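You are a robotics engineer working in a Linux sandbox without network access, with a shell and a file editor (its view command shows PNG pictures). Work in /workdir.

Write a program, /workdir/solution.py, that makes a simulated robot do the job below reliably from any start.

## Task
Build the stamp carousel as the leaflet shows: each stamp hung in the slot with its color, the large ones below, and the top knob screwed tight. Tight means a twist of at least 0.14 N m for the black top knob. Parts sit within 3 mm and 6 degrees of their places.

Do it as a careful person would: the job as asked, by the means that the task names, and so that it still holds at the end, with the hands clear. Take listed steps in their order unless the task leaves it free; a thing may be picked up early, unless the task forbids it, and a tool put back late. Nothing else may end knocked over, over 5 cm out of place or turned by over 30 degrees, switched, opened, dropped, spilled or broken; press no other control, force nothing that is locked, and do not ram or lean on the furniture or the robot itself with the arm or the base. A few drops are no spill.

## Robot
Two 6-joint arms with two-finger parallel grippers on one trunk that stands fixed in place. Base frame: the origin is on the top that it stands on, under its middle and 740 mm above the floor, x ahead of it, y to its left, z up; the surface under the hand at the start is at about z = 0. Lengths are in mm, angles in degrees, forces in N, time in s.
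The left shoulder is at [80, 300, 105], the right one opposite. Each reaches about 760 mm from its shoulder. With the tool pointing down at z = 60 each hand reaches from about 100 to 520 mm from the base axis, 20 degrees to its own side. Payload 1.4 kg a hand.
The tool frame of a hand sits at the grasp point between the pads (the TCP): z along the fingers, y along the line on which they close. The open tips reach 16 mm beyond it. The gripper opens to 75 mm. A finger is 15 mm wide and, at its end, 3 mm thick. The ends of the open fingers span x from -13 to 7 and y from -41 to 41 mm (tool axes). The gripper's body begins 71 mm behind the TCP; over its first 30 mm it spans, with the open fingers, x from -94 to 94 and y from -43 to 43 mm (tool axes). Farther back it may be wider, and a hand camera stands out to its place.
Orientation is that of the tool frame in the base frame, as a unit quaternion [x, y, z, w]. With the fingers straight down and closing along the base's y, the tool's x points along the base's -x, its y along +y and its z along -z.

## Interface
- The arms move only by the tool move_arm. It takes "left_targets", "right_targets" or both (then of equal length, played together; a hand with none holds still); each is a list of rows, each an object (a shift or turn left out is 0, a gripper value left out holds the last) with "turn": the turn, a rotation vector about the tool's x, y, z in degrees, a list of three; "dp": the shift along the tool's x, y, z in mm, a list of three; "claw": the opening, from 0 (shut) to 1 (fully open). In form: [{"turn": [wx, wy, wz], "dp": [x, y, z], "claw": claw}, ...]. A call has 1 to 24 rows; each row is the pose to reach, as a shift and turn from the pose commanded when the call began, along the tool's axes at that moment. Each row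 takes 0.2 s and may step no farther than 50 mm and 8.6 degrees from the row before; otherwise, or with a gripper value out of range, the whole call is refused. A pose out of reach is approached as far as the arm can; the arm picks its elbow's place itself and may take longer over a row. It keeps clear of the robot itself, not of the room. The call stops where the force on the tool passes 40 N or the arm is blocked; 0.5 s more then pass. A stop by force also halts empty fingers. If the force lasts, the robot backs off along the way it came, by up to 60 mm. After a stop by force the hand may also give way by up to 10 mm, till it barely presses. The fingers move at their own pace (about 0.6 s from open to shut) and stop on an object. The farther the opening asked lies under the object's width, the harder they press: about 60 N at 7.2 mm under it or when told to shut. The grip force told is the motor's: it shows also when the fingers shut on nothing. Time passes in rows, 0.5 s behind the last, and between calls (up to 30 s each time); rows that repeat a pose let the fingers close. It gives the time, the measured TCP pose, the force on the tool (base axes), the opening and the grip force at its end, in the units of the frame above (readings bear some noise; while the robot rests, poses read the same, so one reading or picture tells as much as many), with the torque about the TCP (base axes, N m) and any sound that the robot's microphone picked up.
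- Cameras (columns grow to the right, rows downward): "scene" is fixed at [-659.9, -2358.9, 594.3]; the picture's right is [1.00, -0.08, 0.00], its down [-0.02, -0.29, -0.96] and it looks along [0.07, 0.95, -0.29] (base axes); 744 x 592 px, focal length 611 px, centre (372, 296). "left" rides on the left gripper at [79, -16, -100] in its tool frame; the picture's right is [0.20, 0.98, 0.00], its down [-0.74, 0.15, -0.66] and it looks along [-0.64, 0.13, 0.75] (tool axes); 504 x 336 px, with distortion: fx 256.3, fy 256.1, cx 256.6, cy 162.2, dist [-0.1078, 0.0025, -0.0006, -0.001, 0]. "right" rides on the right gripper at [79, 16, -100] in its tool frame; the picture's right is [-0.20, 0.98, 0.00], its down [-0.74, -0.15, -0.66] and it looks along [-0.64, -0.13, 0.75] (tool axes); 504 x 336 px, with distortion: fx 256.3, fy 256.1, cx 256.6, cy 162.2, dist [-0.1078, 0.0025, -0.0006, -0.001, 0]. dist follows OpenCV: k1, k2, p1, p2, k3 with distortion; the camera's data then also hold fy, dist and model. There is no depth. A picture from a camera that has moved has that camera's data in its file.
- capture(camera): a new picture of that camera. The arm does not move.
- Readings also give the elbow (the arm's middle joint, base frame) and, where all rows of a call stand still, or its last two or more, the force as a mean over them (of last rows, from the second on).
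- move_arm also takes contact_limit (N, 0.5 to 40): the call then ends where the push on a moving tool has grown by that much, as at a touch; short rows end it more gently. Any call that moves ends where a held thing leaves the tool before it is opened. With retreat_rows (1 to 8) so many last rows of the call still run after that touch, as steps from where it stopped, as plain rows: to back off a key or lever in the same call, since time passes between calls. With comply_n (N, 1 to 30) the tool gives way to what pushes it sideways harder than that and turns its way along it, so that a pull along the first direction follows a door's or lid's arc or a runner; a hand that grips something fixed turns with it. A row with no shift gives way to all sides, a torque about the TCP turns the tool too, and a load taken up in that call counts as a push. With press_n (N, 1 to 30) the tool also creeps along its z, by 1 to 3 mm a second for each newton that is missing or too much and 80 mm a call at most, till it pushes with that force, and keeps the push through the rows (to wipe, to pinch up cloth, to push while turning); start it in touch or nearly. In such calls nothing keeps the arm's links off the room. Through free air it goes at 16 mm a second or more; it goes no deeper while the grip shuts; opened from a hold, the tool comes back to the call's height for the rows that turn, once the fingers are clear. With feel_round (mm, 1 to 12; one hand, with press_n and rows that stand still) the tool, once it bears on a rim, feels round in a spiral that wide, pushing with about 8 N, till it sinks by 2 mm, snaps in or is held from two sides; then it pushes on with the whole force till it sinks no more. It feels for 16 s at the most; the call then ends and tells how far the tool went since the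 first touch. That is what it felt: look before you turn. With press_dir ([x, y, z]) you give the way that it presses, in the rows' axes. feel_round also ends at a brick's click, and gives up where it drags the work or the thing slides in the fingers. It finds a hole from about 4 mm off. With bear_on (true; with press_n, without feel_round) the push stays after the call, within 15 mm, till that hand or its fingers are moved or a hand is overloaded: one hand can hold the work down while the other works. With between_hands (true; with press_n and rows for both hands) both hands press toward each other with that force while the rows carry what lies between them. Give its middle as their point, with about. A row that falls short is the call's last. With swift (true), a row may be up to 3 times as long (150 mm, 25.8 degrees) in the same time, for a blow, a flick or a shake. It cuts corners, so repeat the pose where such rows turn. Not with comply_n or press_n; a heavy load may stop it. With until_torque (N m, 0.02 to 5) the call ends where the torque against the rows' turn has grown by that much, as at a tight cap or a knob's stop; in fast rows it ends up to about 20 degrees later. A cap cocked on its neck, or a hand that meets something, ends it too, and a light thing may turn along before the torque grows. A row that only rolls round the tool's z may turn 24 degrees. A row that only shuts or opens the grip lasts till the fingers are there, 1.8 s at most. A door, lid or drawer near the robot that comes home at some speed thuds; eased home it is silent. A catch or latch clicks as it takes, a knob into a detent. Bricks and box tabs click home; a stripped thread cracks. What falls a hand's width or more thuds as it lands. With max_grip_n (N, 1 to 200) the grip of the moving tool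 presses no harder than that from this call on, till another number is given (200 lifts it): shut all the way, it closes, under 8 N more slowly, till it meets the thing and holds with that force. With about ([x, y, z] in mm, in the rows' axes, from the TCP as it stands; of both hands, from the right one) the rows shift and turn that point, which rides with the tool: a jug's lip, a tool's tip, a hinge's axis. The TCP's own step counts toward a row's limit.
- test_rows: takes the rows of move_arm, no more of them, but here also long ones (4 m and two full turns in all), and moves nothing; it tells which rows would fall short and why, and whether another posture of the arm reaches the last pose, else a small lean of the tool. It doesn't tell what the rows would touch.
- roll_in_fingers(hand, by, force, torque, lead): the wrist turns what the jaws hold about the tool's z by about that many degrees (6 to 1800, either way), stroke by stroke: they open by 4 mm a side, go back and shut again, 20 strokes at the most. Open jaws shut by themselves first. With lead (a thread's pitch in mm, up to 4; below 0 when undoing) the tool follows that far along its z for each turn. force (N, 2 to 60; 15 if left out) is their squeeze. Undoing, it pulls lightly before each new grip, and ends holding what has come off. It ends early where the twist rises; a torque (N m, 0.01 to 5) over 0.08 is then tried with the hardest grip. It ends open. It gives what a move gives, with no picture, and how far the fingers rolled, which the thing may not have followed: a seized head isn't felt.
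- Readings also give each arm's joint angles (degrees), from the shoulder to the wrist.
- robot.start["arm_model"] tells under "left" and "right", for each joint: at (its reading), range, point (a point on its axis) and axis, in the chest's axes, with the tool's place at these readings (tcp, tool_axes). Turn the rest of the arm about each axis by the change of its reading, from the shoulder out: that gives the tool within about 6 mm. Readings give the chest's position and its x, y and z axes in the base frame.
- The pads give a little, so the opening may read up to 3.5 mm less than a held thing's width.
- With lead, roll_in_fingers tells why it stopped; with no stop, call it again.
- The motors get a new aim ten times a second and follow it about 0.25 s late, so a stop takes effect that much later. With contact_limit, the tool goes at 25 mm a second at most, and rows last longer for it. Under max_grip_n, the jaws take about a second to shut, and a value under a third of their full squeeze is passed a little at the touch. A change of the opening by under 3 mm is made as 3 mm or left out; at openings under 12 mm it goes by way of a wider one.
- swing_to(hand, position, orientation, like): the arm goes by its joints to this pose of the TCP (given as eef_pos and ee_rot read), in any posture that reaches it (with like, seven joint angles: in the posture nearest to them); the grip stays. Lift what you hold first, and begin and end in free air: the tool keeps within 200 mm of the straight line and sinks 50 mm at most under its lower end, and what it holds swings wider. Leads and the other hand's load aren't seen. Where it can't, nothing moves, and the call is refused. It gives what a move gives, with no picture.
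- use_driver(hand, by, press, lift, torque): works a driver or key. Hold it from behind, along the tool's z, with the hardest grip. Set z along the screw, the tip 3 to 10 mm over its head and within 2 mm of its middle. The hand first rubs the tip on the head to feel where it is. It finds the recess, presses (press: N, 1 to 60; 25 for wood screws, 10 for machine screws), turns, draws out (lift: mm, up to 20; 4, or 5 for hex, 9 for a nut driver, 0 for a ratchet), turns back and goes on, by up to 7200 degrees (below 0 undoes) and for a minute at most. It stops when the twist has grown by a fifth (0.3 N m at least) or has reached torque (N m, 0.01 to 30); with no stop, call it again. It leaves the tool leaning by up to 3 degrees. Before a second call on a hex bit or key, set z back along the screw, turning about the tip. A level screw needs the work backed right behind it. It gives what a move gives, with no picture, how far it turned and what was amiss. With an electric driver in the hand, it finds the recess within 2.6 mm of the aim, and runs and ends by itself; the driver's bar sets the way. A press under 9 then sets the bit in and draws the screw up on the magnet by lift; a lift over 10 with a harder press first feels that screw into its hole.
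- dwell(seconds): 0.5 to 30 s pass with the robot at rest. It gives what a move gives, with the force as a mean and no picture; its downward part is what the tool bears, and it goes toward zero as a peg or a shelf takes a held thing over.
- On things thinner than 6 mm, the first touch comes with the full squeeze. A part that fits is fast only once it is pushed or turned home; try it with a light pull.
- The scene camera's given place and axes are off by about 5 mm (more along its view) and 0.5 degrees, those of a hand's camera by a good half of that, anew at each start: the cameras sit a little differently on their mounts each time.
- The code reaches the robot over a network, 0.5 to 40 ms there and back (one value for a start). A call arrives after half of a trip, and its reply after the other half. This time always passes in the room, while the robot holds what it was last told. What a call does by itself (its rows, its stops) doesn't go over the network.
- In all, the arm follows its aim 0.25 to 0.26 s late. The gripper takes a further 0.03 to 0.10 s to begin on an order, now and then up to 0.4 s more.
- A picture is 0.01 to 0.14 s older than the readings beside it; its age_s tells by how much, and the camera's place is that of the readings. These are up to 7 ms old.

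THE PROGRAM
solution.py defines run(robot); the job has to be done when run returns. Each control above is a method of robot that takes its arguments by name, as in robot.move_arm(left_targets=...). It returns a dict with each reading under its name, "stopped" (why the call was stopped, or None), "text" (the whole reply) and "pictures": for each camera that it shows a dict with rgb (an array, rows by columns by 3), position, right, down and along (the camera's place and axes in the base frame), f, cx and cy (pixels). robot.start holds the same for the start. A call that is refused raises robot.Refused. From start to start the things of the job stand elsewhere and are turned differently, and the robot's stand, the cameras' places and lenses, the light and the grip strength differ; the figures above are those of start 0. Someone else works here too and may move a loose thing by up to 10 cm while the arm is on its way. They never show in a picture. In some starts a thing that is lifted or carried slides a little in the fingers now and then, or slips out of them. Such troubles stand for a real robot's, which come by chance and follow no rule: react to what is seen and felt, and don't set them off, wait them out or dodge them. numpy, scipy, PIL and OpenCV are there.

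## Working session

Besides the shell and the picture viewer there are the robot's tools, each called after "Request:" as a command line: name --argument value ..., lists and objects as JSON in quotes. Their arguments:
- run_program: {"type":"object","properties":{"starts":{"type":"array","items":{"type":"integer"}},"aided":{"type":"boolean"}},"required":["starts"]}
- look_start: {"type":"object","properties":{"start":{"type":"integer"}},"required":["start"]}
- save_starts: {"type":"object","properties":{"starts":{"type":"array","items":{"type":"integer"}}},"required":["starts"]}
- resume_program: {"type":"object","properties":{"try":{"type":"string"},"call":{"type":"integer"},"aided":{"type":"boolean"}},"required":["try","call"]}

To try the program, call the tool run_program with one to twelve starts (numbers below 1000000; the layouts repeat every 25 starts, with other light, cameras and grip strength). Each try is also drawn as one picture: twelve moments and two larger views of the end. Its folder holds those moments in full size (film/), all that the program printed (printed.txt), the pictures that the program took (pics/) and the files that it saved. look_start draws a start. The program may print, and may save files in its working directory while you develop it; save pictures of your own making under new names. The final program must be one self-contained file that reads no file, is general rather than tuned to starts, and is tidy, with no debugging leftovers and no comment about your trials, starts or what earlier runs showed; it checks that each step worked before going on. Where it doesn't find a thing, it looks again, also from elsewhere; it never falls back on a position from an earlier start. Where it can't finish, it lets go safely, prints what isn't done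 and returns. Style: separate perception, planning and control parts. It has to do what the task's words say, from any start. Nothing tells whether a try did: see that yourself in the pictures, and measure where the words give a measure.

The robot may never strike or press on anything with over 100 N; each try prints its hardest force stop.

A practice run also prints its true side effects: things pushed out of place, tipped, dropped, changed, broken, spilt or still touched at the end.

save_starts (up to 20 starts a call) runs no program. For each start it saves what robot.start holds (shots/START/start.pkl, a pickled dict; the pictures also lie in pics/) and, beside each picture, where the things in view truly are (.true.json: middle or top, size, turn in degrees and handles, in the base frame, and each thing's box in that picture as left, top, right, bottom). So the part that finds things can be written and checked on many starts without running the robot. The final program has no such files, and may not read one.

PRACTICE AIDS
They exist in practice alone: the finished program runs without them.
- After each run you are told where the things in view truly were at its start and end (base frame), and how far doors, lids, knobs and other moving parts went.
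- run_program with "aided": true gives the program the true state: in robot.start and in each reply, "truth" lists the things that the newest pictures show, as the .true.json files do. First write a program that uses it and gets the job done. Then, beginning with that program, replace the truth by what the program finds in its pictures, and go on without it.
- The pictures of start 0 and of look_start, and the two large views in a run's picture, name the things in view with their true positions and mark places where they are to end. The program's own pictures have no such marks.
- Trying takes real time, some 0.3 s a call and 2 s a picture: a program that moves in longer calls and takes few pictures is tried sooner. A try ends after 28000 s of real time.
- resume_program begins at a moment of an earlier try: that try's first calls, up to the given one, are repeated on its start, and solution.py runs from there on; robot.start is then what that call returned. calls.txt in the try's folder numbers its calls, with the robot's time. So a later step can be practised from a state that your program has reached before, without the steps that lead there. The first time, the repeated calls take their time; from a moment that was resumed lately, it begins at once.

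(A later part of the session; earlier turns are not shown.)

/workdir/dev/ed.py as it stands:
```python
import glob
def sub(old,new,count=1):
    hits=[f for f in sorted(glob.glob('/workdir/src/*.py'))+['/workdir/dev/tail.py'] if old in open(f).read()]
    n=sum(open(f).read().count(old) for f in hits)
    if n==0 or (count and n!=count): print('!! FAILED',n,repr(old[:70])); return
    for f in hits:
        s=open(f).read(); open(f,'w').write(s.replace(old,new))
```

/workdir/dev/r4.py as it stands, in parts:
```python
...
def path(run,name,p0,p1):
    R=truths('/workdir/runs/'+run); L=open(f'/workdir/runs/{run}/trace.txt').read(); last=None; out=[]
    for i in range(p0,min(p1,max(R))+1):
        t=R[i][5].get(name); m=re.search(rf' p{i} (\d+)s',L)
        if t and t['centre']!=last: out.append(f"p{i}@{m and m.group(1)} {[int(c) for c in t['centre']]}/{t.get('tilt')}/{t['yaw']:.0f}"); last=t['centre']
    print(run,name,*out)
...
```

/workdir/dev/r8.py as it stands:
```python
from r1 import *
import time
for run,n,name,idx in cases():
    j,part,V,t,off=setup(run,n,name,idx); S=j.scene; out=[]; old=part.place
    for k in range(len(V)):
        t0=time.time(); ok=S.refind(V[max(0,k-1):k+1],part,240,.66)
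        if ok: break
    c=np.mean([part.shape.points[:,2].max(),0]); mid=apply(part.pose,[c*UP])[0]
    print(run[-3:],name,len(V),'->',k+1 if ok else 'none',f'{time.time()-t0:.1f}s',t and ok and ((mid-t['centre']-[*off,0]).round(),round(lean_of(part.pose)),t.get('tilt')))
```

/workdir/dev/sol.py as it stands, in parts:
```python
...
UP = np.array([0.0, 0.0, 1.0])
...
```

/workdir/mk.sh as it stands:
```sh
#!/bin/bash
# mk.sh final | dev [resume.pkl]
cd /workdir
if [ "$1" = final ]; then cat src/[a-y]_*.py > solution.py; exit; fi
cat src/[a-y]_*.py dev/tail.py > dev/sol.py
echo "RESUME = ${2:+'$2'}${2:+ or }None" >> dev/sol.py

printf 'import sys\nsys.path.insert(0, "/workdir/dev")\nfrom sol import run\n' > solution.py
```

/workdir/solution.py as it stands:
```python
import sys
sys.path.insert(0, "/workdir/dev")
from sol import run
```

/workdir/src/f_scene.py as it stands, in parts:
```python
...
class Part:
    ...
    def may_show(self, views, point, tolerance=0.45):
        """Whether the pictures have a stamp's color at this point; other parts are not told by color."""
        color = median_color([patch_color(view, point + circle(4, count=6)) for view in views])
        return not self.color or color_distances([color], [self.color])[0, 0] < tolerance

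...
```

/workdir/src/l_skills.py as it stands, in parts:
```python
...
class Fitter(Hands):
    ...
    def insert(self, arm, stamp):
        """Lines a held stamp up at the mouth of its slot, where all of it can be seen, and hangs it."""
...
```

```bash
cd /workdir && cat src/m_job.py src/g_space.py
```

```text
# ======================================================================================
# The job
# ======================================================================================

class Unfinished(Exception):
    """The job cannot go on."""


class Job(Fitter):
    LOOSE_KINDS = [kind for kind in SHAPES if kind not in WHEELS and kind != "foot"]

    def __init__(self, robot):
        super().__init__(robot)
        self.lenses = {hand: self.look(arm, robot.start) for hand, arm in self.arms.items()}

    @property
    def stretch(self):
        """The range of y in which the kit may lie."""
        return self.scene.pose[1, 3] + np.array([-450, 560]) if self.scene.one("foot") else (-700, 1100)

    def raise_hands(self):
        for arm in self.arms.values():
            arm.synchronize()
            place = arm.pose[:3, 3]
            arm.slide(tool_pose([*place[:2], 265], heading(place - arm.model.base[:3, 3]), 33), speed=25, end="roughly")

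    def look_over(self, hand, points, need, most):
        """Pictures from above that show the points as often as is needed, and the need that is left."""
        space, views = self.planner.space(hand, floor=POST_TOP + 7), []
        chosen, need = choose_lookouts(space, self.lenses[hand], points, need, most)
        for joints in chosen:
            with suppress(Trouble):
                views.append(self.look_from(hand, space.model.tool(joints)))
        return views, need

    def look_round(self, views):
        """Adds pictures of the whole table from above, and finds the wheels and the foot on the way."""
        points = table_grid((20, 545), (-700, 1100), 26).reshape(-1, 3) + 20 * UP
        reach = {hand: np.linalg.norm(points - arm_base(hand)[:3, 3], axis=1) for hand in SIDES}
        needs = {hand: np.where(points[:, 1] * side > -60, 2.5, 1.0) * (reach[hand] > 70) * (reach[hand] < 740)
                 for hand, side in SIDES.items()}
        for hand in list(SIDES) * 3:
            need, (low, high) = needs[hand], self.stretch
            need *= (points[:, 1] > low) & (points[:, 1] < high)
            wheels = [wheel.centre for wheel in self.scene.parts if wheel.kind in WHEELS and wheel.resting]
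            if hand not in self.planner.hands:
                need += sum(4.0 * (np.linalg.norm(points - wheel, axis=1) < 90) for wheel in wheels)
            new, needs[hand] = self.look_over(hand, points, need, 6)
            views += new
            self.scene.find_wheels(new)
            self.scene.discover(views, ["foot"], self.stretch, 0.66)

    def find_missing(self, views):
        """Finds the parts in these pictures, with a close look wherever one may be."""
        visited = []
        for attempt in range(9):
            leads = self.scene.discover(views, self.LOOSE_KINDS, self.stretch, 0.7)
            leads = [lead for lead in leads if all(np.linalg.norm(lead - old) > 45 for old in visited)]
            if not self.scene.missing() or not leads:
                break
            visited.append(leads[0])
            for side in range(2):
                with suppress(Trouble):
                    views.append(self.look_closely(leads[0] + 30 * UP))
                    self.scene.review(views[-1])
        self.scene.discover(views, self.LOOSE_KINDS, self.stretch, 0.58)

    def survey(self, views):
        for attempt in range(2):
            self.look_round(views)
            if self.scene.one("foot"):
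                self.find_missing(views)
            if not self.scene.missing():
                break
        if not all(self.scene.one(kind) for kind in ("foot", *WHEELS)):
            raise Unfinished("the foot and both wheels were not all found")
        self.scene.read_colors(views)

    def begin(self):
        views = list(self.lenses.values())
        self.scene.find_wheels(views)
        self.raise_hands()
        self.survey(views)

    def read_label(self, stamp):
        stamp.inspected += 1
        view = self.look_closely(stamp.pose[:3, 3] + 12 * UP, stamp.pose[:3, 1])
        self.confirm(view, stamp)

    def search(self, part):
        """Looks for a lost part around the place where it was last known: from above, closely, then everywhere."""
        centre, views = part.pose[:3, 3] * [1, 1, 0] + 20 * UP, []
        points = centre + table_grid((-150, 151), (-150, 151), 25).reshape(-1, 3)
        for hand in sorted(self.planner.hands, key=lambda hand: gap(arm_base(hand), part.pose)[0]):
            for view in self.look_over(hand, points, 2.5, 3)[0]:
                views.append(view)
                self.scene.review(view)
            if self.scene.refind(views, part, 220, 0.7):
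                return
        for shift in [np.zeros(3)] * 2 + list(circle(110, count=5)):
            with suppress(Trouble):
                views.append(self.look_closely(centre + shift))
                self.scene.review(views[-1])
                if self.scene.refind(views[-2:], part, 240, 0.66):
                    return
        self.look_round(views)
        if not self.scene.refind(views, part, 500, 0.66):
            part.abandoned = True
            raise Trouble(f"the {part} was not found")

    def advance(self, parts, plan):
        """Does the next thing that one of these parts needs; plan chooses among those on the table."""
        for held in filter(None, map(self.scene.held_by, self.arms.values())):
            step = plan([held]) if held in parts else Step(np.inf)
            return self.perform(step if step.cost < np.inf else self.planner.clear_away([held]))
        for part in parts:
            if part.lost:
                return self.search(part)
            if part.lying:
                parts, plan = [part], self.planner.clear_away
                break
            if not part.resting:
                return self.perform(self.planner.reseat(part)) if part.kind in STAMPS else self.inspect(part)
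            if part.kind in STAMPS and part.label < 0.6 and part.inspected < 3:
                return self.read_label(part)
        step = plan(parts)
        if step.cost == np.inf:
            step = self.planner.make_way(parts[0])
            parts[0].abandoned = step.cost == np.inf
        return self.perform(step)

    def perform(self, step):
        if step.cost == np.inf:
            raise Trouble("no hand can do the next step")
        {"take": self.take, "table": self.leave, "post": self.thread, "slot": self.hang, "turn": self.turn}[step.action](step)

    def persist(self, pending, act, patience):
        """Acts on the parts that pending lists until there are none, and tries again after trouble."""
        troubles = 0
        for attempt in range(5 * patience):
            parts = [part for part in pending() if not part.abandoned]
            if not parts or troubles > patience:
                return
            try:
                act(parts)
            except Trouble as trouble:
                print(f"Trying again: {trouble}.")
                troubles += 1
                self.planner.shun()
                for arm in self.arms.values():
                    self.notice_loss(arm)

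    def make_room(self):
        """Moves what stands too near the post, before the large wheel comes over it."""
        def pending():
            return [part for part in self.scene.parts if not part.fitted and part.kind != "large wheel"
                    and (not part.resting or self.planner.in_the_way(part))]

        self.persist(pending, lambda parts: self.advance(parts[:1], self.planner.clear_away), 8)

    def fit(self, kind, plan):
        def pending():
            return [part for part in self.scene.all_of(kind) if not part.fitted]

        self.persist(pending, lambda parts: self.advance(parts, plan), 6 + 2 * COUNTS[kind])
        if kind in self.scene.missing():
            self.survey([])
        for part in pending():
            part.abandoned = False
        self.persist(pending, lambda parts: self.advance(parts, plan), 8)
        if kind in SEATS and (pending() or kind in self.scene.missing()):
            raise Unfinished(f"the {kind} could not be fitted")

    def build(self):
        self.begin()
        for kind in SEATS:
            if kind == "large wheel":
                self.make_room()
            self.fit(kind, self.planner.thread)
            if kind in CARRIES:
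                self.fit(CARRIES[kind], self.planner.hang)
        knob = self.scene.one("knob")
        self.persist(lambda: [knob] * (not knob.tight),
                     lambda parts: self.tighten(knob) if knob.fitted else self.advance(parts, self.planner.thread), 6)

    def finish(self):
        """Puts down what is still held, clears the hands, and tells what is not done."""
        for arm in self.arms.values():
            self.persist(lambda: [part for part in [self.scene.held_by(arm)] if part],
                         lambda parts: self.leave(self.planner.clear_away(parts)), 3)
        for arm in self.arms.values():
            with suppress(Trouble):
                self.park(arm)
        undone = [f"{part} not fitted" for part in self.scene.parts if not part.fitted]
        undone += [f"{kind} not found" for kind in self.scene.missing()]
        undone += ["knob not tight"] * (not any(part.tight for part in self.scene.parts))
        print("Not done: " + ", ".join(undone) + "." if undone else "The carousel is built and its knob is tight.")


def run(robot):
    job = Job(robot)
    try:
        job.build()
    except (Unfinished, Trouble) as reason:
        print(f"Stopping: {reason}.")
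    job.finish()


# ======================================================================================
# Planning: free space, routes and places to look from
# ======================================================================================

def balls(points, radius):
    return np.concatenate([points, np.broadcast_to(radius, points.shape[:-1])[..., None]], -1)


def hand_balls(hand, opening):
    """The fingers, gripper and camera as balls (x, y, z, radius) in the tool's frame."""
    pieces = [balls(box(np.linspace(-83, -3, 6), np.linspace(-40, 40, 6), [-73]), 12),
              balls(box((-69, -44, -19), (-26, 0, 26), [-102]), 27),
              balls(np.array([[22, 0, -116], [42, -5, -116], [62, -10, -116]]) * [1, SIDES[hand], 1], 14),
              balls(np.array([[87, -17 * SIDES[hand], -110]]), 27)]
    for z in (14.5, 9, 2, -7, -18, -31, -45, -54):
        back, radius = np.interp(z, FINGER[:, 0], FINGER[:, 1]), np.interp(z, FINGER[:, 0], FINGER[:, 2]) / 2
        x = np.linspace(back + radius, FINGER_EDGE - radius, int((FINGER_EDGE - back) / (6 + radius)) + 1)
        pieces.append(balls(box(x, np.array([-1, 1]) * (opening / 2 + radius), [z]), radius))
    return np.concatenate(pieces)


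def arm_balls(points):
    """Balls along the arm from the middle of the upper arm to the wrist's motor."""
    places = np.r_[0.5, 0.75, np.linspace(1, 2, 7), 2.5, 3, 4]
    return balls(np.maximum(1 - abs(places[:, None] - np.arange(5)), 0) @ points, 46)


def own_room(joints, hand):
    """The room between a hand and the base plates and upper arms, its own and the parked arm's.
    The robot stops the hand well short of them, at a room of about 7."""
    spheres = np.array([(-56, 0, -59, 67), (82, -18.5 * SIDES[hand], -120, 19), (-4.5, 52, -61, 20), (-4.5, -52, -61, 20),
                        (1, 41, -5, 13.5), (1, -41, -5, 13.5)])
    points, tools = links(joints)
    centres = apply(tools, spheres[:, :3])
    other = next(other for other in SIDES if other != hand)
    plate, across, room = box([2], (-71, 71), [46]), (arm_base(other) - arm_base(hand))[:3, 3], []
    for start, end, radius in ((*plate, 37.5), (points[:, None, 0], points[:, None, 1], 46),
                               (*plate + across, 47), (*links(parked(other))[0][:2] + across, 52)):
        share = np.clip(np.sum((centres - start) * (end - start), -1) / np.sum((end - start) ** 2, -1), 0, 1)
        room.append(np.linalg.norm(centres - start - share[..., None] * (end - start), axis=-1) - spheres[:, 3] - radius)
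    return 7 + np.min(room, (0, 2)) / 2


@dataclass
class Bench:
    """The bounds of the work: its sides, the leaflets that lean back from a line in front and end
    on the left, and the edge beyond which other work lies flat on the table to the right."""
    sides: tuple
    front: float = 540.0
    leaflets_end: float = np.inf
    other_work: float = -np.inf

    def room(self, x, y, z):
        ahead = np.maximum(0.88 * (self.front + 0.5 * z - x), y - self.leaflets_end)
        beside = np.minimum(y - self.sides[0], self.sides[1] - y)
        return np.minimum(np.minimum(ahead, beside), np.maximum(y - self.other_work, z - 32))


class Space:
    """What an arm has to keep clear of: upright columns, the robot's body, the bench's bounds and a floor."""

    FAR, TIP_GRACE = 30.0, 11.0

    def __init__(self, model, columns, bench, floor=0.0):
        self.model, self.bench, self.floor = model, bench, floor
        self.columns = np.array(columns, np.float32)

    def around(self, spheres):
        """The clearance, up to FAR, of each set of balls in a stack."""
        x, y, z, radius = np.moveaxis(spheres.astype(np.float32), -1, 0)
        free = np.minimum((np.minimum(self.bench.room(x, y, z), body_room(x, y, z)) - radius).min(-1), self.FAR)
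        low = np.stack([(axis - radius).min(-1) for axis in (x, y, z)], -1)[:, None] - self.FAR
        high = np.stack([(axis + radius).max(-1) for axis in (x, y, z)], -1)[:, None] + self.FAR
        cx, cy, size, bottom, top = self.columns.T
        close = np.all((low < np.c_[cx + size, cy + size, top]) & (high > np.c_[cx - size, cy - size, bottom]), -1)
        for index in np.flatnonzero(close.any(0)):
            near = close[:, index]
            beside = np.hypot(x[near] - cx[index], y[near] - cy[index]) - size[index]
            beyond = np.maximum(bottom[index] - z[near], z[near] - top[index])
            distance = np.hypot(np.maximum(beside, 0), np.maximum(beyond, 0))
            distance += np.minimum(np.maximum(beside, beyond), 0) - radius[near]
            free[near] = np.minimum(free[near], distance.min(-1))
        return free

    def rooms(self, joints, opening, load=None):
        """For each setting of the joints: the room around the arm and the points that it carries,
        and their height. The fingertips count as higher than they are, as they have to reach down."""
        free, height = np.full((2, len(joints)), -99.0)
        local = hand_balls(self.model.hand, opening)
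        valid = np.flatnonzero(joint_room(joints) > 0.5)
        for some in np.split(valid, np.arange(500, len(valid), 500)) if len(valid) else ():
            points, tools = self.model.links(joints[some])
            hand = balls(apply(tools, local[:, :3]), local[:, 3])
            height[some] = np.min(hand[..., 2] - local[:, 3] + self.TIP_GRACE * (local[:, 2] > -10), -1)
            free[some] = np.min([self.around(hand), self.around(arm_balls(points)),
                                 own_room(joints[some], self.model.hand)], 0)
            if load is not None:
                carried = apply(tools, load)
                height[some] = np.minimum(height[some], carried[..., 2].min(-1))
                free[some] = np.minimum(free[some], self.around(balls(carried, 0)))
        return free, height

    def clearance(self, joints, opening):
        free, height = self.rooms(joints, opening)
        return np.minimum(free, height - self.floor)

    def costs(self, tools, opening):
        """For each sequence of tool poses: how awkward it is, and infinity where it is not possible."""
        joints = self.model.joints(tools)
        room = joint_ease(joints).min(-1)
        free = np.zeros(room.shape)
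        free[room > 3] = self.clearance(joints[room > 3].reshape(-1, 6), opening).reshape(-1, tools.shape[-3]).min(1)
        costs = 7 * np.clip(1 - room / 15, 0, 1) ** 4 + 4 * np.clip(1 - free / 14, 0, 1) ** 2
        costs += np.sum((abs(joints[..., 4:]).max(-2) / [80, 160]) ** 2, -1)
        return np.where(free > 3, costs, np.inf)


def joint_ease(joints):
    """The joints' room to their limits, where a stretched elbow counts as a limit too."""
    return np.minimum(joint_room(joints), np.nan_to_num((joints[..., 2] - FOREARM_BEND) ** 2 / 60, nan=-90))


def joint_line(start, goal):
    return np.linspace(start, goal, int(abs(goal - start) @ JOINT_LEVERS / 22) + 2)


def find_route(space, start, goal, opening, load=None, margin=22.0):
    """A clear path of the joints, or None. Trees grow from both ends, mostly upward, until they meet."""
    tightest, lowest = space.rooms(np.array([start, goal]), opening, load)
    places = links(np.array([start, goal]))[1][:, :3, 3]

    def farthest(a, b):
        """How far the line from a to b is clear. Near the ends, room and height need only grow."""
        line = joint_line(a, b)[1:]
        away = np.linalg.norm(links(line)[1][:, None, :3, 3] - places, axis=2)
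        free, height = space.rooms(line, opening, load)
        clear = ((free >= np.minimum(margin, (tightest - 1.5 + 0.15 * away).min(1)))
                 & (height >= np.minimum(space.floor + margin, (lowest - 3 + 0.2 * away).min(1))))
        return b if clear.all() else line[clear.argmin() - 2] if clear.argmin() > 1 else None

    def grow(branches, target):
        branch = min(branches, key=lambda branch: np.linalg.norm((branch[-1] - target) * JOINT_LEVERS))
        tip = farthest(branch[-1], target)
        if tip is not None:
            branches.append(branch + [tip])
        return tip

    def shortened(stops):
        stops = [a + (b - a) * share for a, b in zip(stops, stops[1:]) for share in (0, 0.33, 0.67)] + [goal]
        path, at = [start], 0
        while at < len(stops) - 1:
            at = next((to for to in range(len(stops) - 1, at, -1) if farthest(stops[at], stops[to]) is stops[to]), at + 1)
            path.extend(joint_line(path[-1], stops[at])[1:])
        return np.array(path[1:])

    chance, trees = np.random.default_rng(0), ([[start]], [[goal]])
    if farthest(start, goal) is goal:
        return joint_line(start, goal)[1:]
    for attempt in range(200):
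        side = attempt % 2
        target = trees[side][chance.integers(len(trees[side]))][-1] + chance.uniform(8, 40) * chance.normal(
            [0, -0.7, -0.2, -0.3, 0, 0], [0.6, 0.6, 0.7, 0.6, 0.3, 0.4])
        tip = grow(trees[side], np.clip(target, JOINT_LOW + 4, JOINT_HIGH - 4))
        if tip is not None and grow(trees[1 - side], tip) is tip:
            return shortened(trees[0][-1] + trees[1][-1][-2::-1])
    return None


def high_lookouts():
    """Settings of the joints that hold the hand above the tallest thing of the kit."""
    ahead = solve_joints(np.array([tool_pose((reach, 0, 265), 0, tilt)
                                   for reach, tilt in ((230, 29), (310, 29), (390, 33), (470, 47))]))
    turns = [(swivel, 0, 0, 0, sway, roll) for swivel in range(-90, 91, 15) for sway in (-25, 0, 25)
             for roll in (-110, -60, 0, 60, 110)]
    return (ahead[:, None] + np.array(turns)).reshape(-1, 6)


def choose_lookouts(space, view, points, need, most):
    """Lookouts that together show each point as often as is needed, and the need that is left."""
    settings = high_lookouts()
    settings = settings[space.clearance(settings, SHUT) > 22]
    quality = sight_quality(view, space.model.camera(settings), points)
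    chosen = []
    while len(chosen) < most and len(settings):
        gains = np.minimum(quality, need).sum(1)
        best = gains.argmax()
        if gains[best] < 0.015 * len(points):
            break
        chosen.append(settings[best])
        need = np.maximum(need - quality[best], 0)
        quality[abs(settings - settings[best]).max(1) < 28] = 0
    return sorted(chosen, key=lambda joints: (joints[5], joints[0])), need
```

```bash
cd /workdir && cat src/h_plan.py
```

```text
# ======================================================================================
# Planning: which hand takes which part, how, and where it takes it
# ======================================================================================

class Trouble(Exception):
    """A step did not work; the caller may try again."""


def raised(tools, height, floor):
    """The tools raised by this height, or by more if their fingertips would not clear the floor."""
    lowest = apply(tools, finger_hulls(0)[0])[..., 2].min(-1)
    return shifted(tools, np.maximum(height, floor + 1.5 - lowest)[..., None] * UP)


@dataclass
class Grip:
    """How a kind of part is held. The point pad of the tool meets its axis at that height, with the
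    fingertips above floor. Then its width, the squeeze (N) and its weight (kg)."""
    pad: tuple
    height: float
    floor: float
    width: float
    force: float
    weight: float

    @property
    def opening(self):
        return self.width + 21

    @property
    def narrow_opening(self):
        return self.width + 13

    @property
    def grasps(self):
        """The tool in the part's frame, for each of the headings and tilts."""
        tools = tool_pose(np.zeros(3), HEADINGS[:, None], TILTS) @ frame(position=np.negative(self.pad))
        return raised(tools, self.height, self.floor)


GRIPS = {"large stamp": Grip((1, 0, 9), 55, 44.6, 21.6, 20, 0.015),
         "small stamp": Grip((1, 0, 9), 49, 38.6, 17.6, 20, 0.01),
         "long sleeve": Grip((0, 0, 6), 54, 0, 20.5, 25, 0.015),
         "short sleeve": Grip((0, 0, 6), 32, 0, 20.5, 25, 0.01),
         "large wheel": Grip((0, 0, 7), 22, PLATE_TOP, 22, 40, 0.07),
         "small wheel": Grip((0, 0, 7), 22, PLATE_TOP, 22, 40, 0.05),
         "collar": Grip((3, 0, 13), 5, 0, 25.2, 25, 0.037),
         "knob": Grip((0, 0, 1), 21, 0, 28.3, 40, 0.02)}
HEADINGS = np.arange(0, 360, 10.0)
TILTS = np.array([-45, -30, -15, 0, 12, 25, 33, 40, 46, 52, 60.0])
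SIDE_TILTS = np.array([-42, -38, -34, -30, -15, 0, 15, 28, 33, 38, 42.0])
HANDY_TILTS = np.where((TILTS >= 0) & (TILTS < 45), ((TILTS - 25) / 18) ** 2, np.inf)
# Straight ways up from the table: their slant, their rise and their cost.
WAYS = ((0, 74, 0), (-0.6, 74, 0.6), (0.6, 74, 0.6), (-1.3, 74, 1.3), (0.6, 32, 2), (-0.6, 32, 2), (1.8, 24, 2.5))
DOWN_AND_UP = abs(np.linspace(-1, 1, 9))
# At its slot, a stamp is led from that far out and up (hover) by the mouth to over the end.
SLOT_HOVER, SLOT_MOUTH, SLOT_END = (56, 40), 37.0, (-0.8, 4)
# A stamp that leads the wheel round bears on it lightly, so that the others do not rattle.
SLOT_LEAD = (3, -2)
ROUTE_FLOOR, POST_HOVER, TURN_STEP = 64.0, POST_TOP + 14, 15
CAROUSEL_RADIUS, NEIGHBOURHOOD = 96.0, 140.0
FINISHED = [turned("", (88, 40), (88, 107)).points, turned("", (71, 120), (71, 182)).points]


def side_grasps(kind, rest):
    """The tool in the frame of a part that has toppled: its middle is between the fingertips."""
    headings = np.arange(0, 360, 180 if lean_of(rest) < 135 else 45)
    tools = tool_pose(np.zeros(3), headings[:, None], SIDE_TILTS).reshape(-1, 4, 4) @ frame(position=(-1, 0, -11))
    return inverse(rest) @ raised(tools, apply(rest, [SHAPES[kind].middle * UP])[0, 2], 0)


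def spun(grasps, rest=np.eye(4)):
    """A row of these grasps for each heading to which a part that rests in this way may be turned."""
    return inverse(rest) @ standing(0, 0, 0, HEADINGS[:, None]) @ rest @ grasps


def first_row(costs):
    return np.where(HEADINGS[:, None] == 0, costs, np.inf)


def lifted(tools, slant, rise):
    """The tools risen, and moved along the gap between their jaws by slant for each mm of that."""
    along = unit(np.cross(tools[..., :3, 1], UP))
    return shifted(tools, np.asarray(rise)[..., None] * (UP + slant * along))


def aimed_tools(point, headings, tilts, distances):
    """The tool pointing at a point from each of these headings, tilts and distances."""
    tools = tool_pose(point, np.reshape(headings, (-1, 1, 1)), np.reshape(tilts, (-1, 1)))
    return (tools @ standing(0, 0, np.negative(distances))).reshape(-1, 4, 4)


def neck_play(wheel):
    """How far a stamp is raised in its slot for the plate to be in the middle of its neck."""
    return (STAMPS[CARRIES[wheel]][3] - FLARE_TOP - PLATE_TOP) / 2


@dataclass
class Step:
    """One thing to do with a part: to "take" it, to bring it to the "table", the "post" or its "slot",
    or to "turn" the wheel by it. pose is where it is or is to go, way one of WAYS."""
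    cost: float
    action: str = ""
    hand: str = ""
    part: Part = None
    grasp: np.ndarray = None
    pose: np.ndarray = None
    way: int = 0
    angle: float = 0.0


def cheapest(steps):
    return min(steps, key=lambda step: step.cost, default=Step(np.inf))


def least(costs):
    return np.unravel_index(np.argmin(costs), costs.shape)


@dataclass
class Hold:
    """The ways in which a hand can take a part; or how it holds it, turned to each heading."""
    hand: str
    part: Part
    grasps: np.ndarray
    costs: np.ndarray
    ways: np.ndarray = None

    def step(self, later, action, **where):
        """The first step of the best way, given what each grasp will cost later on."""
        index = least(self.costs + later)
        cost = (self.costs + later)[index]
        if self.ways is None:
            return Step(cost, action, self.hand, self.part, self.grasps[0, 0], **where)
        return Step(cost, "take", self.hand, self.part, self.grasps[index], self.part.pose, self.ways[index])


class Planner:
    """Chooses steps by their costs, which grow as a pose gets cramped or awkward."""

    SWITCH, REPEAT, TURN, BLIND, RELAY = 0.4, 1.2, 1.5, 2.0, 4.5

    def __init__(self, scene, arms):
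        self.scene, self.arms = scene, arms
        self.first_spread = [arm.pose[1, 3] for arm in arms.values()]
        self.shunned, self.last, self.wanted = [], (None, None), None

    @property
    def hands(self):
        return [hand for hand, arm in self.arms.items() if self.scene.map.knows(arm.model)]

    @property
    def bench(self):
        if not self.scene.one("foot"):
            spread = self.first_spread + [part.pose[1, 3] for part in self.scene.parts]
            return Bench((min(spread) - 140, max(spread) + 140))
        x, y = self.scene.pose[:2, 3]
        return Bench((y - 900, y + 635), x + 210, y + 265, y + OTHER_WORK)

    def space(self, hand, ignore=(), more=(), floor=0.0, other_joints=None):
        """The room of a hand among the parts, the robot's own pieces and more hulls."""
        other = next(arm for arm in self.arms.values() if arm.hand != hand)
        points, tool = other.model.links(parked(other.hand) if other_joints is None else other_joints)
        foot = np.vstack([apply(arm_base(other.hand), box([0], (-60, 0, 60), [34])), np.linspace(*points[:2], 5)[:2]])
        body = np.vstack([balls(foot, 50), arm_balls(points),
                          balls(apply(tool, [[-44, 0, -90], [-10, 0, -20], [87, 0, -110]]), 60)])
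        columns = [(x, y, radius, z - radius, z + radius) for x, y, z, radius in body]
        hulls = [hull for part in self.scene.parts if part not in ignore and not part.lost for hull in part.hulls]
        return Space(self.arms[hand].model, columns + [column(hull) for hull in [*hulls, *more]], self.bench, floor)

    def shun(self):
        """Makes the pose that a hand last went to costly, so that the next try is a different one."""
        self.shunned.append(self.last)

    def penalties(self, hand, tools):
        added = np.zeros(tools.shape[:-2])
        for pose in (pose for which, pose in self.shunned if which == hand):
            near = np.linalg.norm(tools[..., :2, 3] - pose[:2, 3], axis=-1) < 70
            added += 1.5 * near * (np.sum(tools[..., :3, :3] * pose[:3, :3], (-1, -2)) > 1 + 2 * np.cos(22 * RAD))
        return added

    def table_costs(self, hand, part, pose, grasps, built=False, without=None):
        """The cost of each grasp for taking a part at this pose or leaving it there, and the number
        of its way up. With built, the carousel counts as finished."""
        space = self.space(hand, [part, without], [apply(self.scene.pose, hull) for hull in FINISHED] * built)
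        opening, tools, load = GRIPS[part.kind].opening, pose @ grasps, apply(pose, part.shape.cloud)
        space.bench.other_work = min(space.bench.other_work, load[:, 1].min() - 25)
        level = abs(tools[..., 2, 1]) < 0.15
        below = np.full(level.shape, np.inf)
        below[level] = space.costs(tools[level][:, None], opening)
        room = min(8, space.around(balls(load[None], 0))[0] - 1)
        costs, ways = np.full(below.shape, np.inf), np.zeros(below.shape, int)
        for number, (slant, rise, extra) in enumerate(WAYS):
            open_ = costs > below + extra + 0.3
            start = tools[open_][:, None]
            poses = lifted(start, slant, rise * np.array([0.3, 0.65, 1]))
            cost = np.maximum(below[open_], space.costs(poses, opening)) + extra
            cost += self.BLIND * space.model.hides(space.model.joints(poses[:, 1]), load.mean(0))
            carried = load + (poses - start)[..., None, :3, 3]
            cost[space.around(balls(carried.reshape(len(cost), 3 * len(load), 3), 0)) < room] = np.inf
            ways[open_] = np.where(cost < costs[open_], number, ways[open_])
            costs[open_] = np.minimum(cost, costs[open_])
        return costs + self.penalties(hand, tools) + 4 * np.maximum(tools[..., 2, 0], 0) ** 2, ways

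    def post_costs(self, hand, part, grasps):
        """The cost of each grasp for putting a part on the post, and the height at which to let go."""
        seat = SEATS[part.kind]
        heights = np.linspace(POST_HOVER, seat, int((POST_HOVER - seat) / 14) + 2)
        tools = (self.scene.pose @ standing(0, 0, heights))[:, None, None] @ grasps
        costs = np.maximum.accumulate(self.space(hand, [part]).costs(tools[..., None, :, :], GRIPS[part.kind].opening))
        costs += np.where((heights < POST_TOP - 40) | (heights == seat), (heights - seat) / 9, np.inf)[:, None, None]
        lowest, costs = heights[costs.argmin(0)], costs.min(0) + self.penalties(hand, tools[0])
        if part.kind == "knob":
            costs = np.max([np.roll(costs, shift, 0) for shift in range(7)], 0)
        return costs, lowest

    def slot_costs(self, hand, wheel, angle, grasps):
        """The cost of each grasp for hanging a stamp in the slot that points to this heading."""
        kind, slots = wheel.kind, len(wheel.dots)
        shape, turned = SHAPES[CARRIES[kind]], self.scene.pose @ standing(0, 0, SEATS[kind], angle)
        hulls = [apply(turned @ slot_pose(kind, slot * 360 / slots), hull)
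                 for slot in (-2, -1, 1, 2) for hull in shape.bulk[::3]]
        hulls += [apply(turned, wheel.shape.bulk[0]), apply(turned, wheel.shape.bulk[1] - 13 * UP)]
        own = [part for part in self.scene.all_of(CARRIES[kind]) if not part.resting]
        space = self.space(hand, [wheel, *own], hulls)
        way = turned @ slot_pose(kind, 0, *np.transpose([SLOT_HOVER, (SLOT_MOUTH, neck_play(kind)), (0, 0), (0, 28)]))
        tools = way @ grasps[..., None, :, :]
        costs = space.costs(tools, GRIPS[CARRIES[kind]].narrow_opening) + self.penalties(hand, tools[..., 2, :, :])
        return costs + self.sight_costs(tools[..., 2, :, :] @ space.model.mount, apply(way[2], [shape.middle * UP])[0])

    def has_passage(self, hand, wheel, angle):
        """Whether a stamp has room to come into the slot that points to this heading."""
        kind, play = wheel.kind, neck_play(wheel.kind)
        own = [part for part in self.scene.all_of(CARRIES[kind]) if not part.resting]
        way = slot_pose(kind, 0, *np.transpose([SLOT_HOVER, (SLOT_MOUTH, play), (24, play), (12, play)]))
        points = apply(self.scene.pose @ standing(0, 0, SEATS[kind], angle) @ way, SHAPES[CARRIES[kind]].cloud)
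        return bool(self.space(hand, [wheel, *own]).around(balls(points, 0)).min() > 7)

    def sight_costs(self, cameras, head):
        """How badly each camera pose shows a hanging stamp: too flat, too steep, or from behind the post."""
        rays, post = unit(cameras[..., :3, 3] - head), self.scene.pose[:3, 3] - head
        slope = ((np.arcsin(rays[..., 2]) / RAD - 33) / 16) ** 2
        return np.where(slope < 4, slope, np.inf) + 4 * np.clip(1 - abs(wrap(heading(rays) - heading(post))) / 40, 0, 1)

    def holds(self, parts):
        """The one way in which a part is held now, or else the ways to take any of these."""
        for hand, arm in self.arms.items():
            part = self.scene.held_by(arm)
            if part:
                return [Hold(hand, part, spun(inverse(part.place.offset)), first_row(0))]
        return self.takes(parts)

    def takes(self, parts, **changes):
        holds = []
        for hand, part in itertools.product(self.hands, parts):
            grasps = side_grasps(part.kind, part.place.rest) if part.lying else GRIPS[part.kind].grasps
            costs, ways = self.table_costs(hand, part, part.pose, grasps, **changes)
            if part.lying:
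                grasps, costs, ways = spun(grasps), first_row(costs), ways[None]
            repeats = sum(np.isclose(grasps[..., 2, 0], grasp[2, 0]) for which, grasp in part.taken if which == hand)
            costs = costs + self.REPEAT * np.maximum(repeats - 1, 0) + self.SWITCH * (hand != self.last[0])
            holds.append(Hold(hand, part, grasps, costs, ways))
        return [hold for hold in holds if hold.costs.min() < np.inf]

    def free_spots(self, part, hands, lying=False):
        """Places on the table, well apart, where these hands could leave and take the part."""
        post = self.scene.pose[:2, 3]
        spots = table_grid((140, 470), (post[1] - 370, post[1] + 540), 15).reshape(-1, 3)
        areas = [(post, CAROUSEL_RADIUS + 25)] + [(arm.model.base[:2, 3], 90) for arm in self.arms.values()]
        rooms = [np.linalg.norm(spots[:, :2] - centre, axis=1) - radius for centre, radius in areas]
        rooms += [other.distance(spots) - NEIGHBOURHOOD * (other is self.wanted)
                  for other in self.scene.parts if other is not part and other.resting]
        room = np.minimum(np.min(rooms, 0), self.bench.room(*spots.T)) - (55 if lying else part.shape.radius)
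        merit = np.where(room > 12, np.minimum(room, 55), -np.inf)
        for hand in hands:
            merit -= 0.2 * np.maximum(abs(np.linalg.norm(spots - self.arms[hand].model.base[:3, 3], axis=1) - 330), 70)
        chosen = []
        while len(chosen) < 7 and merit.max() > -np.inf:
            chosen.append(spots[merit.argmax()])
            merit[np.linalg.norm(spots - chosen[-1], axis=1) < 60] = -np.inf
        return chosen

    def relay(self, hold, later, rest=np.eye(4)):
        """The best way by a place on the table; later has, for each hand, the cost of each grasp from there."""
        part, lying, steps = hold.part, lean_of(rest) > 45, []
        grasps = spun(side_grasps(part.kind, rest), rest) if lying else GRIPS[part.kind].grasps
        for taker in (hand for hand in later if later[hand].min() < np.inf):
            for spot in self.free_spots(part, {hold.hand, taker}, lying):
                leaving, ways = self.table_costs(hold.hand, part, standing(*spot) @ rest, spun(hold.grasps[0], rest))
                taking = self.table_costs(taker, part, standing(*spot) @ rest, grasps, built=True)[0]
                for shift, yaw in enumerate(HEADINGS):
                    onward = (np.roll(taking, -shift, 0) + later[taker]).min() + self.RELAY
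                    steps.append(hold.step(np.roll(leaving, -shift, 0) + onward, "table",
                                           pose=standing(*spot, yaw) @ rest, way=ways[shift, 0]))
        return cheapest(steps)

    def lay_down(self, hold):
        """The best way by a place where a part lies so that it can be taken again and stood up."""
        part, steps = hold.part, []
        for rest in rests_of(part.kind)[2:]:
            grasps, later = spun(side_grasps(part.kind, rest)), {}
            for hand in self.hands:
                costs = [self.table_costs(hand, part, standing(*spot), grasps)[0] for spot in self.free_spots(part, [hand])]
                later[hand] = first_row(self.RELAY + np.min(costs + [np.full(grasps.shape[:2], np.inf)], (0, 1)))
            steps.append(self.relay(hold, later, rest))
        return cheapest(steps)

    def in_the_way(self, part):
        """Whether the carousel would touch a part, or make it too hard to take."""
        distance = part.distance(self.scene.pose[:3, 3])
        return distance < CAROUSEL_RADIUS or (distance < 2 * CAROUSEL_RADIUS and all(
            hold.costs.min() > 2.7 for hold in self.takes([part], built=True)))

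    def clear_away(self, parts):
        """The next step toward standing one of the parts where it is out of the carousel's way."""
        nearest = min(self.hands, key=lambda hand: gap(self.arms[hand].model.base, self.scene.pose)[0])
        later = {hand: HANDY_TILTS + 2.0 * (hand != nearest) for hand in self.hands}
        holds = self.holds(parts)
        steps = [self.relay(hold, later) for hold in holds]
        if cheapest(steps).cost > 2 * self.RELAY + 1:
            steps += [self.lay_down(hold) for hold in holds if hold.part.lying or hold.ways is None]
        return cheapest(steps)

    def make_way(self, part):
        """The first step toward moving a neighbour that keeps the hands from a part."""
        self.wanted = part
        near = [other for other in self.scene.parts if other.resting and not other.fitted and other is not part
                and part.distance(other.centre) < NEIGHBOURHOOD]
        near.sort(key=lambda other: (not self.takes([part], without=other), part.distance(other.centre)))
        return next((step for other in near if (step := self.clear_away([other])).cost < np.inf), Step(np.inf))

    def thread(self, parts):
        """The next step toward putting the one part in this list on the post."""
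        part, holds, steps = parts[0], self.holds(parts), []
        for hold in holds:
            costs, heights = self.post_costs(hold.hand, part, hold.grasps)
            best = least(costs)
            steps.append(hold.step(costs.min(0), "post", pose=standing(0, 0, heights[best], HEADINGS[best[0]])))
        if cheapest(steps).cost > self.RELAY + 1:
            later = {hand: self.post_costs(hand, part, GRIPS[part.kind].grasps)[0].min(0) for hand in self.hands}
            steps += [self.relay(hold, later) for hold in holds]
        return cheapest(steps)

    def hang(self, stamps):
        """The next step toward hanging one of these stamps: with the wheel as it stands, after
        turning the wheel, or after standing the stamp elsewhere."""
        wheel, holds = self.scene.wheel_for(stamps[0]), self.holds(stamps)
        usual, count = GRIPS[stamps[0].kind].grasps, 360 // TURN_STEP

        @functools.cache
        def table(hand, notch):
            angle = yaw_of(wheel.pose) + notch * TURN_STEP
            return self.slot_costs(hand, wheel, angle, usual), 0 if self.has_passage(hand, wheel, angle) else np.inf

        def hanging(hand, stamp, shift):
            return sum(table(hand, (self.notch(wheel, stamp) + shift) % count))

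        if holds and holds[0].ways is None:
            hold, angle = holds[0], self.slot_heading(holds[0].part)
            steps = [hold.step(self.slot_costs(hold.hand, wheel, angle, hold.grasps), "slot")]
            steps *= self.has_passage(hold.hand, wheel, angle)
        else:
            steps = [hold.step(hanging(hold.hand, hold.part, 0), "slot") for hold in holds]
        if cheapest(steps).cost < self.TURN + 1.5:
            return cheapest(steps)
        turns = self.turns(wheel, lambda hand, notch: table(hand, notch % count)[0])
        for hold, (shift, turn) in itertools.product(holds, turns.items()):
            if shift and hold.ways is not None:
                steps.append(replace(turn, cost=turn.cost + (hold.costs + hanging(hold.hand, hold.part, shift)).min()))
        if cheapest(steps).cost > self.RELAY + 2:
            for hold in holds:
                steps.append(self.relay(hold, {hand: np.min([turn.cost + hanging(hand, hold.part, shift)
                                                             for shift, turn in turns.items()], 0)
                                               for hand in self.hands}))
                if steps[-1].cost < self.RELAY + 4:
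                    break
        return cheapest(steps)

    @staticmethod
    def notch(wheel, stamp):
        """The angle of a stamp's slot on the wheel, in steps of turning."""
        return wheel.dots.index(stamp.color) * 360 // len(wheel.dots) // TURN_STEP

    def slot_heading(self, stamp):
        return heading(self.scene.seat_of(stamp)[:3, 3] - self.scene.pose[:3, 3])

    def turns(self, wheel, table):
        """For each number of notches that the wheel can be turned by its stamps: the first step, at the whole cost."""
        count, grasps = 360 // TURN_STEP, GRIPS[CARRIES[wheel.kind]].grasps
        hung = [stamp for stamp in self.scene.all_of(CARRIES[wheel.kind]) if stamp.fitted]
        best, queue = {0: Step(0.0)}, [0]
        while queue:
            shift = queue.pop(0)
            for hand, stamp, sense in itertools.product(self.hands, hung, (-1, 1)):
                start = self.notch(wheel, stamp) + shift
                costs = table(hand, start)
                for notches in range(sense, 9 * sense, sense):
                    costs = np.maximum(costs, table(hand, start + notches))
                    cost, end = best[shift].cost + self.TURN + 0.5 * costs.min(), (shift + notches) % count
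                    if cost < best.get(end, Step(np.inf)).cost - 0.01:
                        best[end] = replace(best[shift], cost=cost) if shift else Step(
                            cost, "turn", hand, stamp, grasps[least(costs)], angle=notches * TURN_STEP)
                        queue.append(end)
        return best

    def reseat(self, stamp):
        """The best way to take hold of a stamp where it hangs."""
        wheel, grasps = self.scene.wheel_for(stamp), GRIPS[stamp.kind].grasps
        tables = {hand: self.slot_costs(hand, wheel, self.slot_heading(stamp), grasps) for hand in self.hands}
        return cheapest(Step(costs.min(), "turn", hand, stamp, grasps[least(costs)]) for hand, costs in tables.items())

    def stroke(self, knob):
        """The best way to turn the knob: the grasp in the post's frame at which a stroke starts, and its angle."""
        grasps, steps = GRIPS["knob"].grasps, []
        for hand in self.hands:
            tools = self.scene.pose @ standing(0, 0, [SEATS["knob"], POST_HOVER + 12])[None, None] @ grasps[:, :, None]
            costs = self.space(hand, [knob]).costs(tools, GRIPS["knob"].narrow_opening)
            costs += self.penalties(hand, tools[:, :, 0]) + ((TILTS - 36) / 15) ** 2
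            for width in range(4, 12):
                worst = np.max([np.roll(costs, shift, 0) for shift in range(width + 1)], 0)
                steps.append(Step(worst.min() - 0.3 * width, "turn", hand, knob, grasps[least(worst)], angle=-10 * width))
        return cheapest(steps)

    def lookout(self, tools, point, room, sight):
        """The best hand and pose of these for a look at a point; sight prices the rays from there to the camera."""
        best = (np.inf, None, None)
        for hand in self.hands:
            model = self.arms[hand].model
            joints = model.joints(tools)
            free = self.space(hand, floor=ROUTE_FLOOR).clearance(joints, SHUT)
            possible = (free > room) & (joint_ease(joints) > 6) & ~model.hides(joints, point)
            costs = np.where(possible, self.penalties(hand, tools), np.inf)
            costs += sight((tools @ model.mount)[:, :3, 3] - point) + self.SWITCH * (hand != self.last[0])
            costs += np.nan_to_num(abs(joints[:, 4:]) / 160).sum(1)
            best = min(best, (costs.min(), hand, tools[costs.argmin()]), key=lambda option: option[0])
        if best[0] == np.inf:
            raise Trouble("no hand can look there")
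        return best[1:]

    def close_look(self, point, facing=None):
        """A hand and the pose of its tool for a close look at the point, if possible along the direction facing."""
        def sight(rays):
            slant = unit(rays)[:, 2] if facing is None else abs(unit(rays) @ facing)
            return abs(np.linalg.norm(rays, axis=1) - 263) / 100 + 3 * abs(slant - 0.8)

        return self.lookout(aimed_tools(point, HEADINGS[::2], (0, 15, 30, 45), (100, 150, 210)), point, 18, sight)

    def side_look(self, stamp):
        """A hand and the pose of its tool for a look under the wheel at the block of a hanging stamp."""
        def sight(rays):
            slope = (np.arcsin(unit(rays)[:, 2]) / RAD - 34) / 8
            aside = abs(wrap(heading(rays) - self.slot_heading(stamp))) / 45
            costs = slope ** 2 + aside ** 2 + np.linalg.norm(rays, axis=1) / 50
            return np.where(aside + 0.5 * np.maximum(slope, 0) < 1.5, costs, np.inf)

        tools = aimed_tools(stamp.centre, HEADINGS, (20, 28, 35, 42, 50), (42, 60, 85))
        return self.lookout(tools, stamp.pose[:3, 3] + 9 * UP, 11, sight)

    def route(self, arm, goal):
        """A clear path of the joints for an arm with what it holds, or None."""
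        other = next(other for other in self.arms.values() if other is not arm)
        part = self.scene.held_by(arm)
        floor = ROUTE_FLOOR if self.scene.one("foot") else POST_TOP + 7
        space = self.space(arm.hand, [part], floor=floor, other_joints=other.joints)
        load = apply(part.place.offset, part.shape.cloud) if part else None
        routes = (find_route(space, arm.joints, goal, arm.opening, load, margin) for margin in (22, 12))
        return next((route for route in routes if route is not None), None)
```

```bash
cd /workdir && cat > /tmp/e2.py <<'EOF'
import sys; sys.path.insert(0,'/workdir/dev')
from ed import sub
sub('''            spots = [sought.centre * [1, 1, 0]] + [spot for spot in spots if sought.may_show(views, spot + middle * UP)]
''','''            spots.sort(key=lambda spot: not sought.may_show(views, spot + middle * UP, 0.6))
            spots.insert(0, sought.centre * [1, 1, 0])
''')
sub('def may_show(self, views, point, tolerance=0.45):','def may_show(self, views, point, tolerance):')
sub('part.may_show(views, middle, 0.3)','part.may_show(views, middle, 0.4)')
sub('A known part that is sought has to show its color, and may touch others or be at its last place.','A known part that is sought may touch others or be at its last place, and its color comes first.')
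EOF
python3 /tmp/e2.py && ./mk.sh dev && cd dev && time timeout 550 python3 r8.py
```

```text
250 short sleeve 1 -> 1 1.4s (array([ 0.,  2., -0.]), 0, 0)
250 large red stamp 2 -> 1 2.7s (array([ 0.,  1., -1.]), 0, 0)
250 large teal stamp 7 -> 1 3.2s (array([-2.,  1., -0.]), 88, 89)
250 small black stamp 1 -> 1 2.6s (array([ 1., -1., -1.]), 0, 0)
250 knob 1 -> 1 2.2s None
251 small green stamp 2 -> 1 2.8s (array([-1., -2., -1.]), 94, 96)
251 large teal stamp 3 -> 3 4.2s (array([-4., -0., -0.]), 88, 89)
251 large red stamp 1 -> 1 3.4s (array([ 4., -0., -0.]), 88, 89)
251 short sleeve 1 -> 1 1.4s (array([ 1., -2.,  1.]), 90, 90)
251 small black stamp 6 -> 2 4.3s (array([ 9., 16., -0.]), 88, 88)
252 large teal stamp 6 -> 6 3.9s (array([-0.,  0., -0.]), 88, 89)
252 large red stamp 1 -> 1 3.0s (array([ 1.,  1., -1.]), 0, 0)
252 short sleeve 1 -> 1 1.2s (array([ 0.,  0., -3.]), 90, 84)
255 large teal stamp 7 -> none 4.5s False
255 large red stamp 1 -> 1 2.4s (array([-1.,  1., -1.]), 0, 0)
255 short sleeve 2 -> 2 1.3s (array([-1., -0.,  1.]), 90, 90)
256 large red stamp 2 -> 2 3.4s (array([ 4., -3., -0.]), 100, 101)
256 large teal stamp 1 -> 1 3.7s (array([15.,  1., -0.]), 88, 89)
256 short sleeve 2 -> 2 1.8s (array([ 6., -6.,  1.]), 90, 90)
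256 small black stamp 1 -> 1 2.2s (array([-0., -2., -0.]), 88, 88)
256 small green stamp 1 -> 1 2.7s (array([-5., -2., -1.]), 0, 0)
256 knob 1 -> 1 2.6s None
257 large teal stamp 6 -> 6 4.8s (array([-1., -0., -0.]), 88, 89)
257 knob 2 -> none 3.1s False
257 large red stamp 1 -> 1 4.0s (array([-1.,  1., -1.]), 0, 0)
257 short sleeve 1 -> 1 1.3s (array([-1.,  3., -0.]), 0, 0)
257 small black stamp 1 -> 1 3.0s (array([ 2.,  0., -0.]), 88, 88)
257 small green stamp 6 -> 2 4.1s (array([ 2.,  1., -0.]), 88, 88)
259 short sleeve 1 -> none 1.1s False
259 large red stamp 7 -> 6 3.8s (array([ 2., -2., -3.]), 100, 92)
259 large teal stamp 7 -> none 3.1s False
260 large red stamp 1 -> 1 3.2s (array([10., -3., -0.]), 88, 89)
260 large teal stamp 3 -> 3 3.2s (array([ 1., -4., -0.]), 88, 89)
real	3m38.492s
user	3m38.528s
sys	0m0.247s
```

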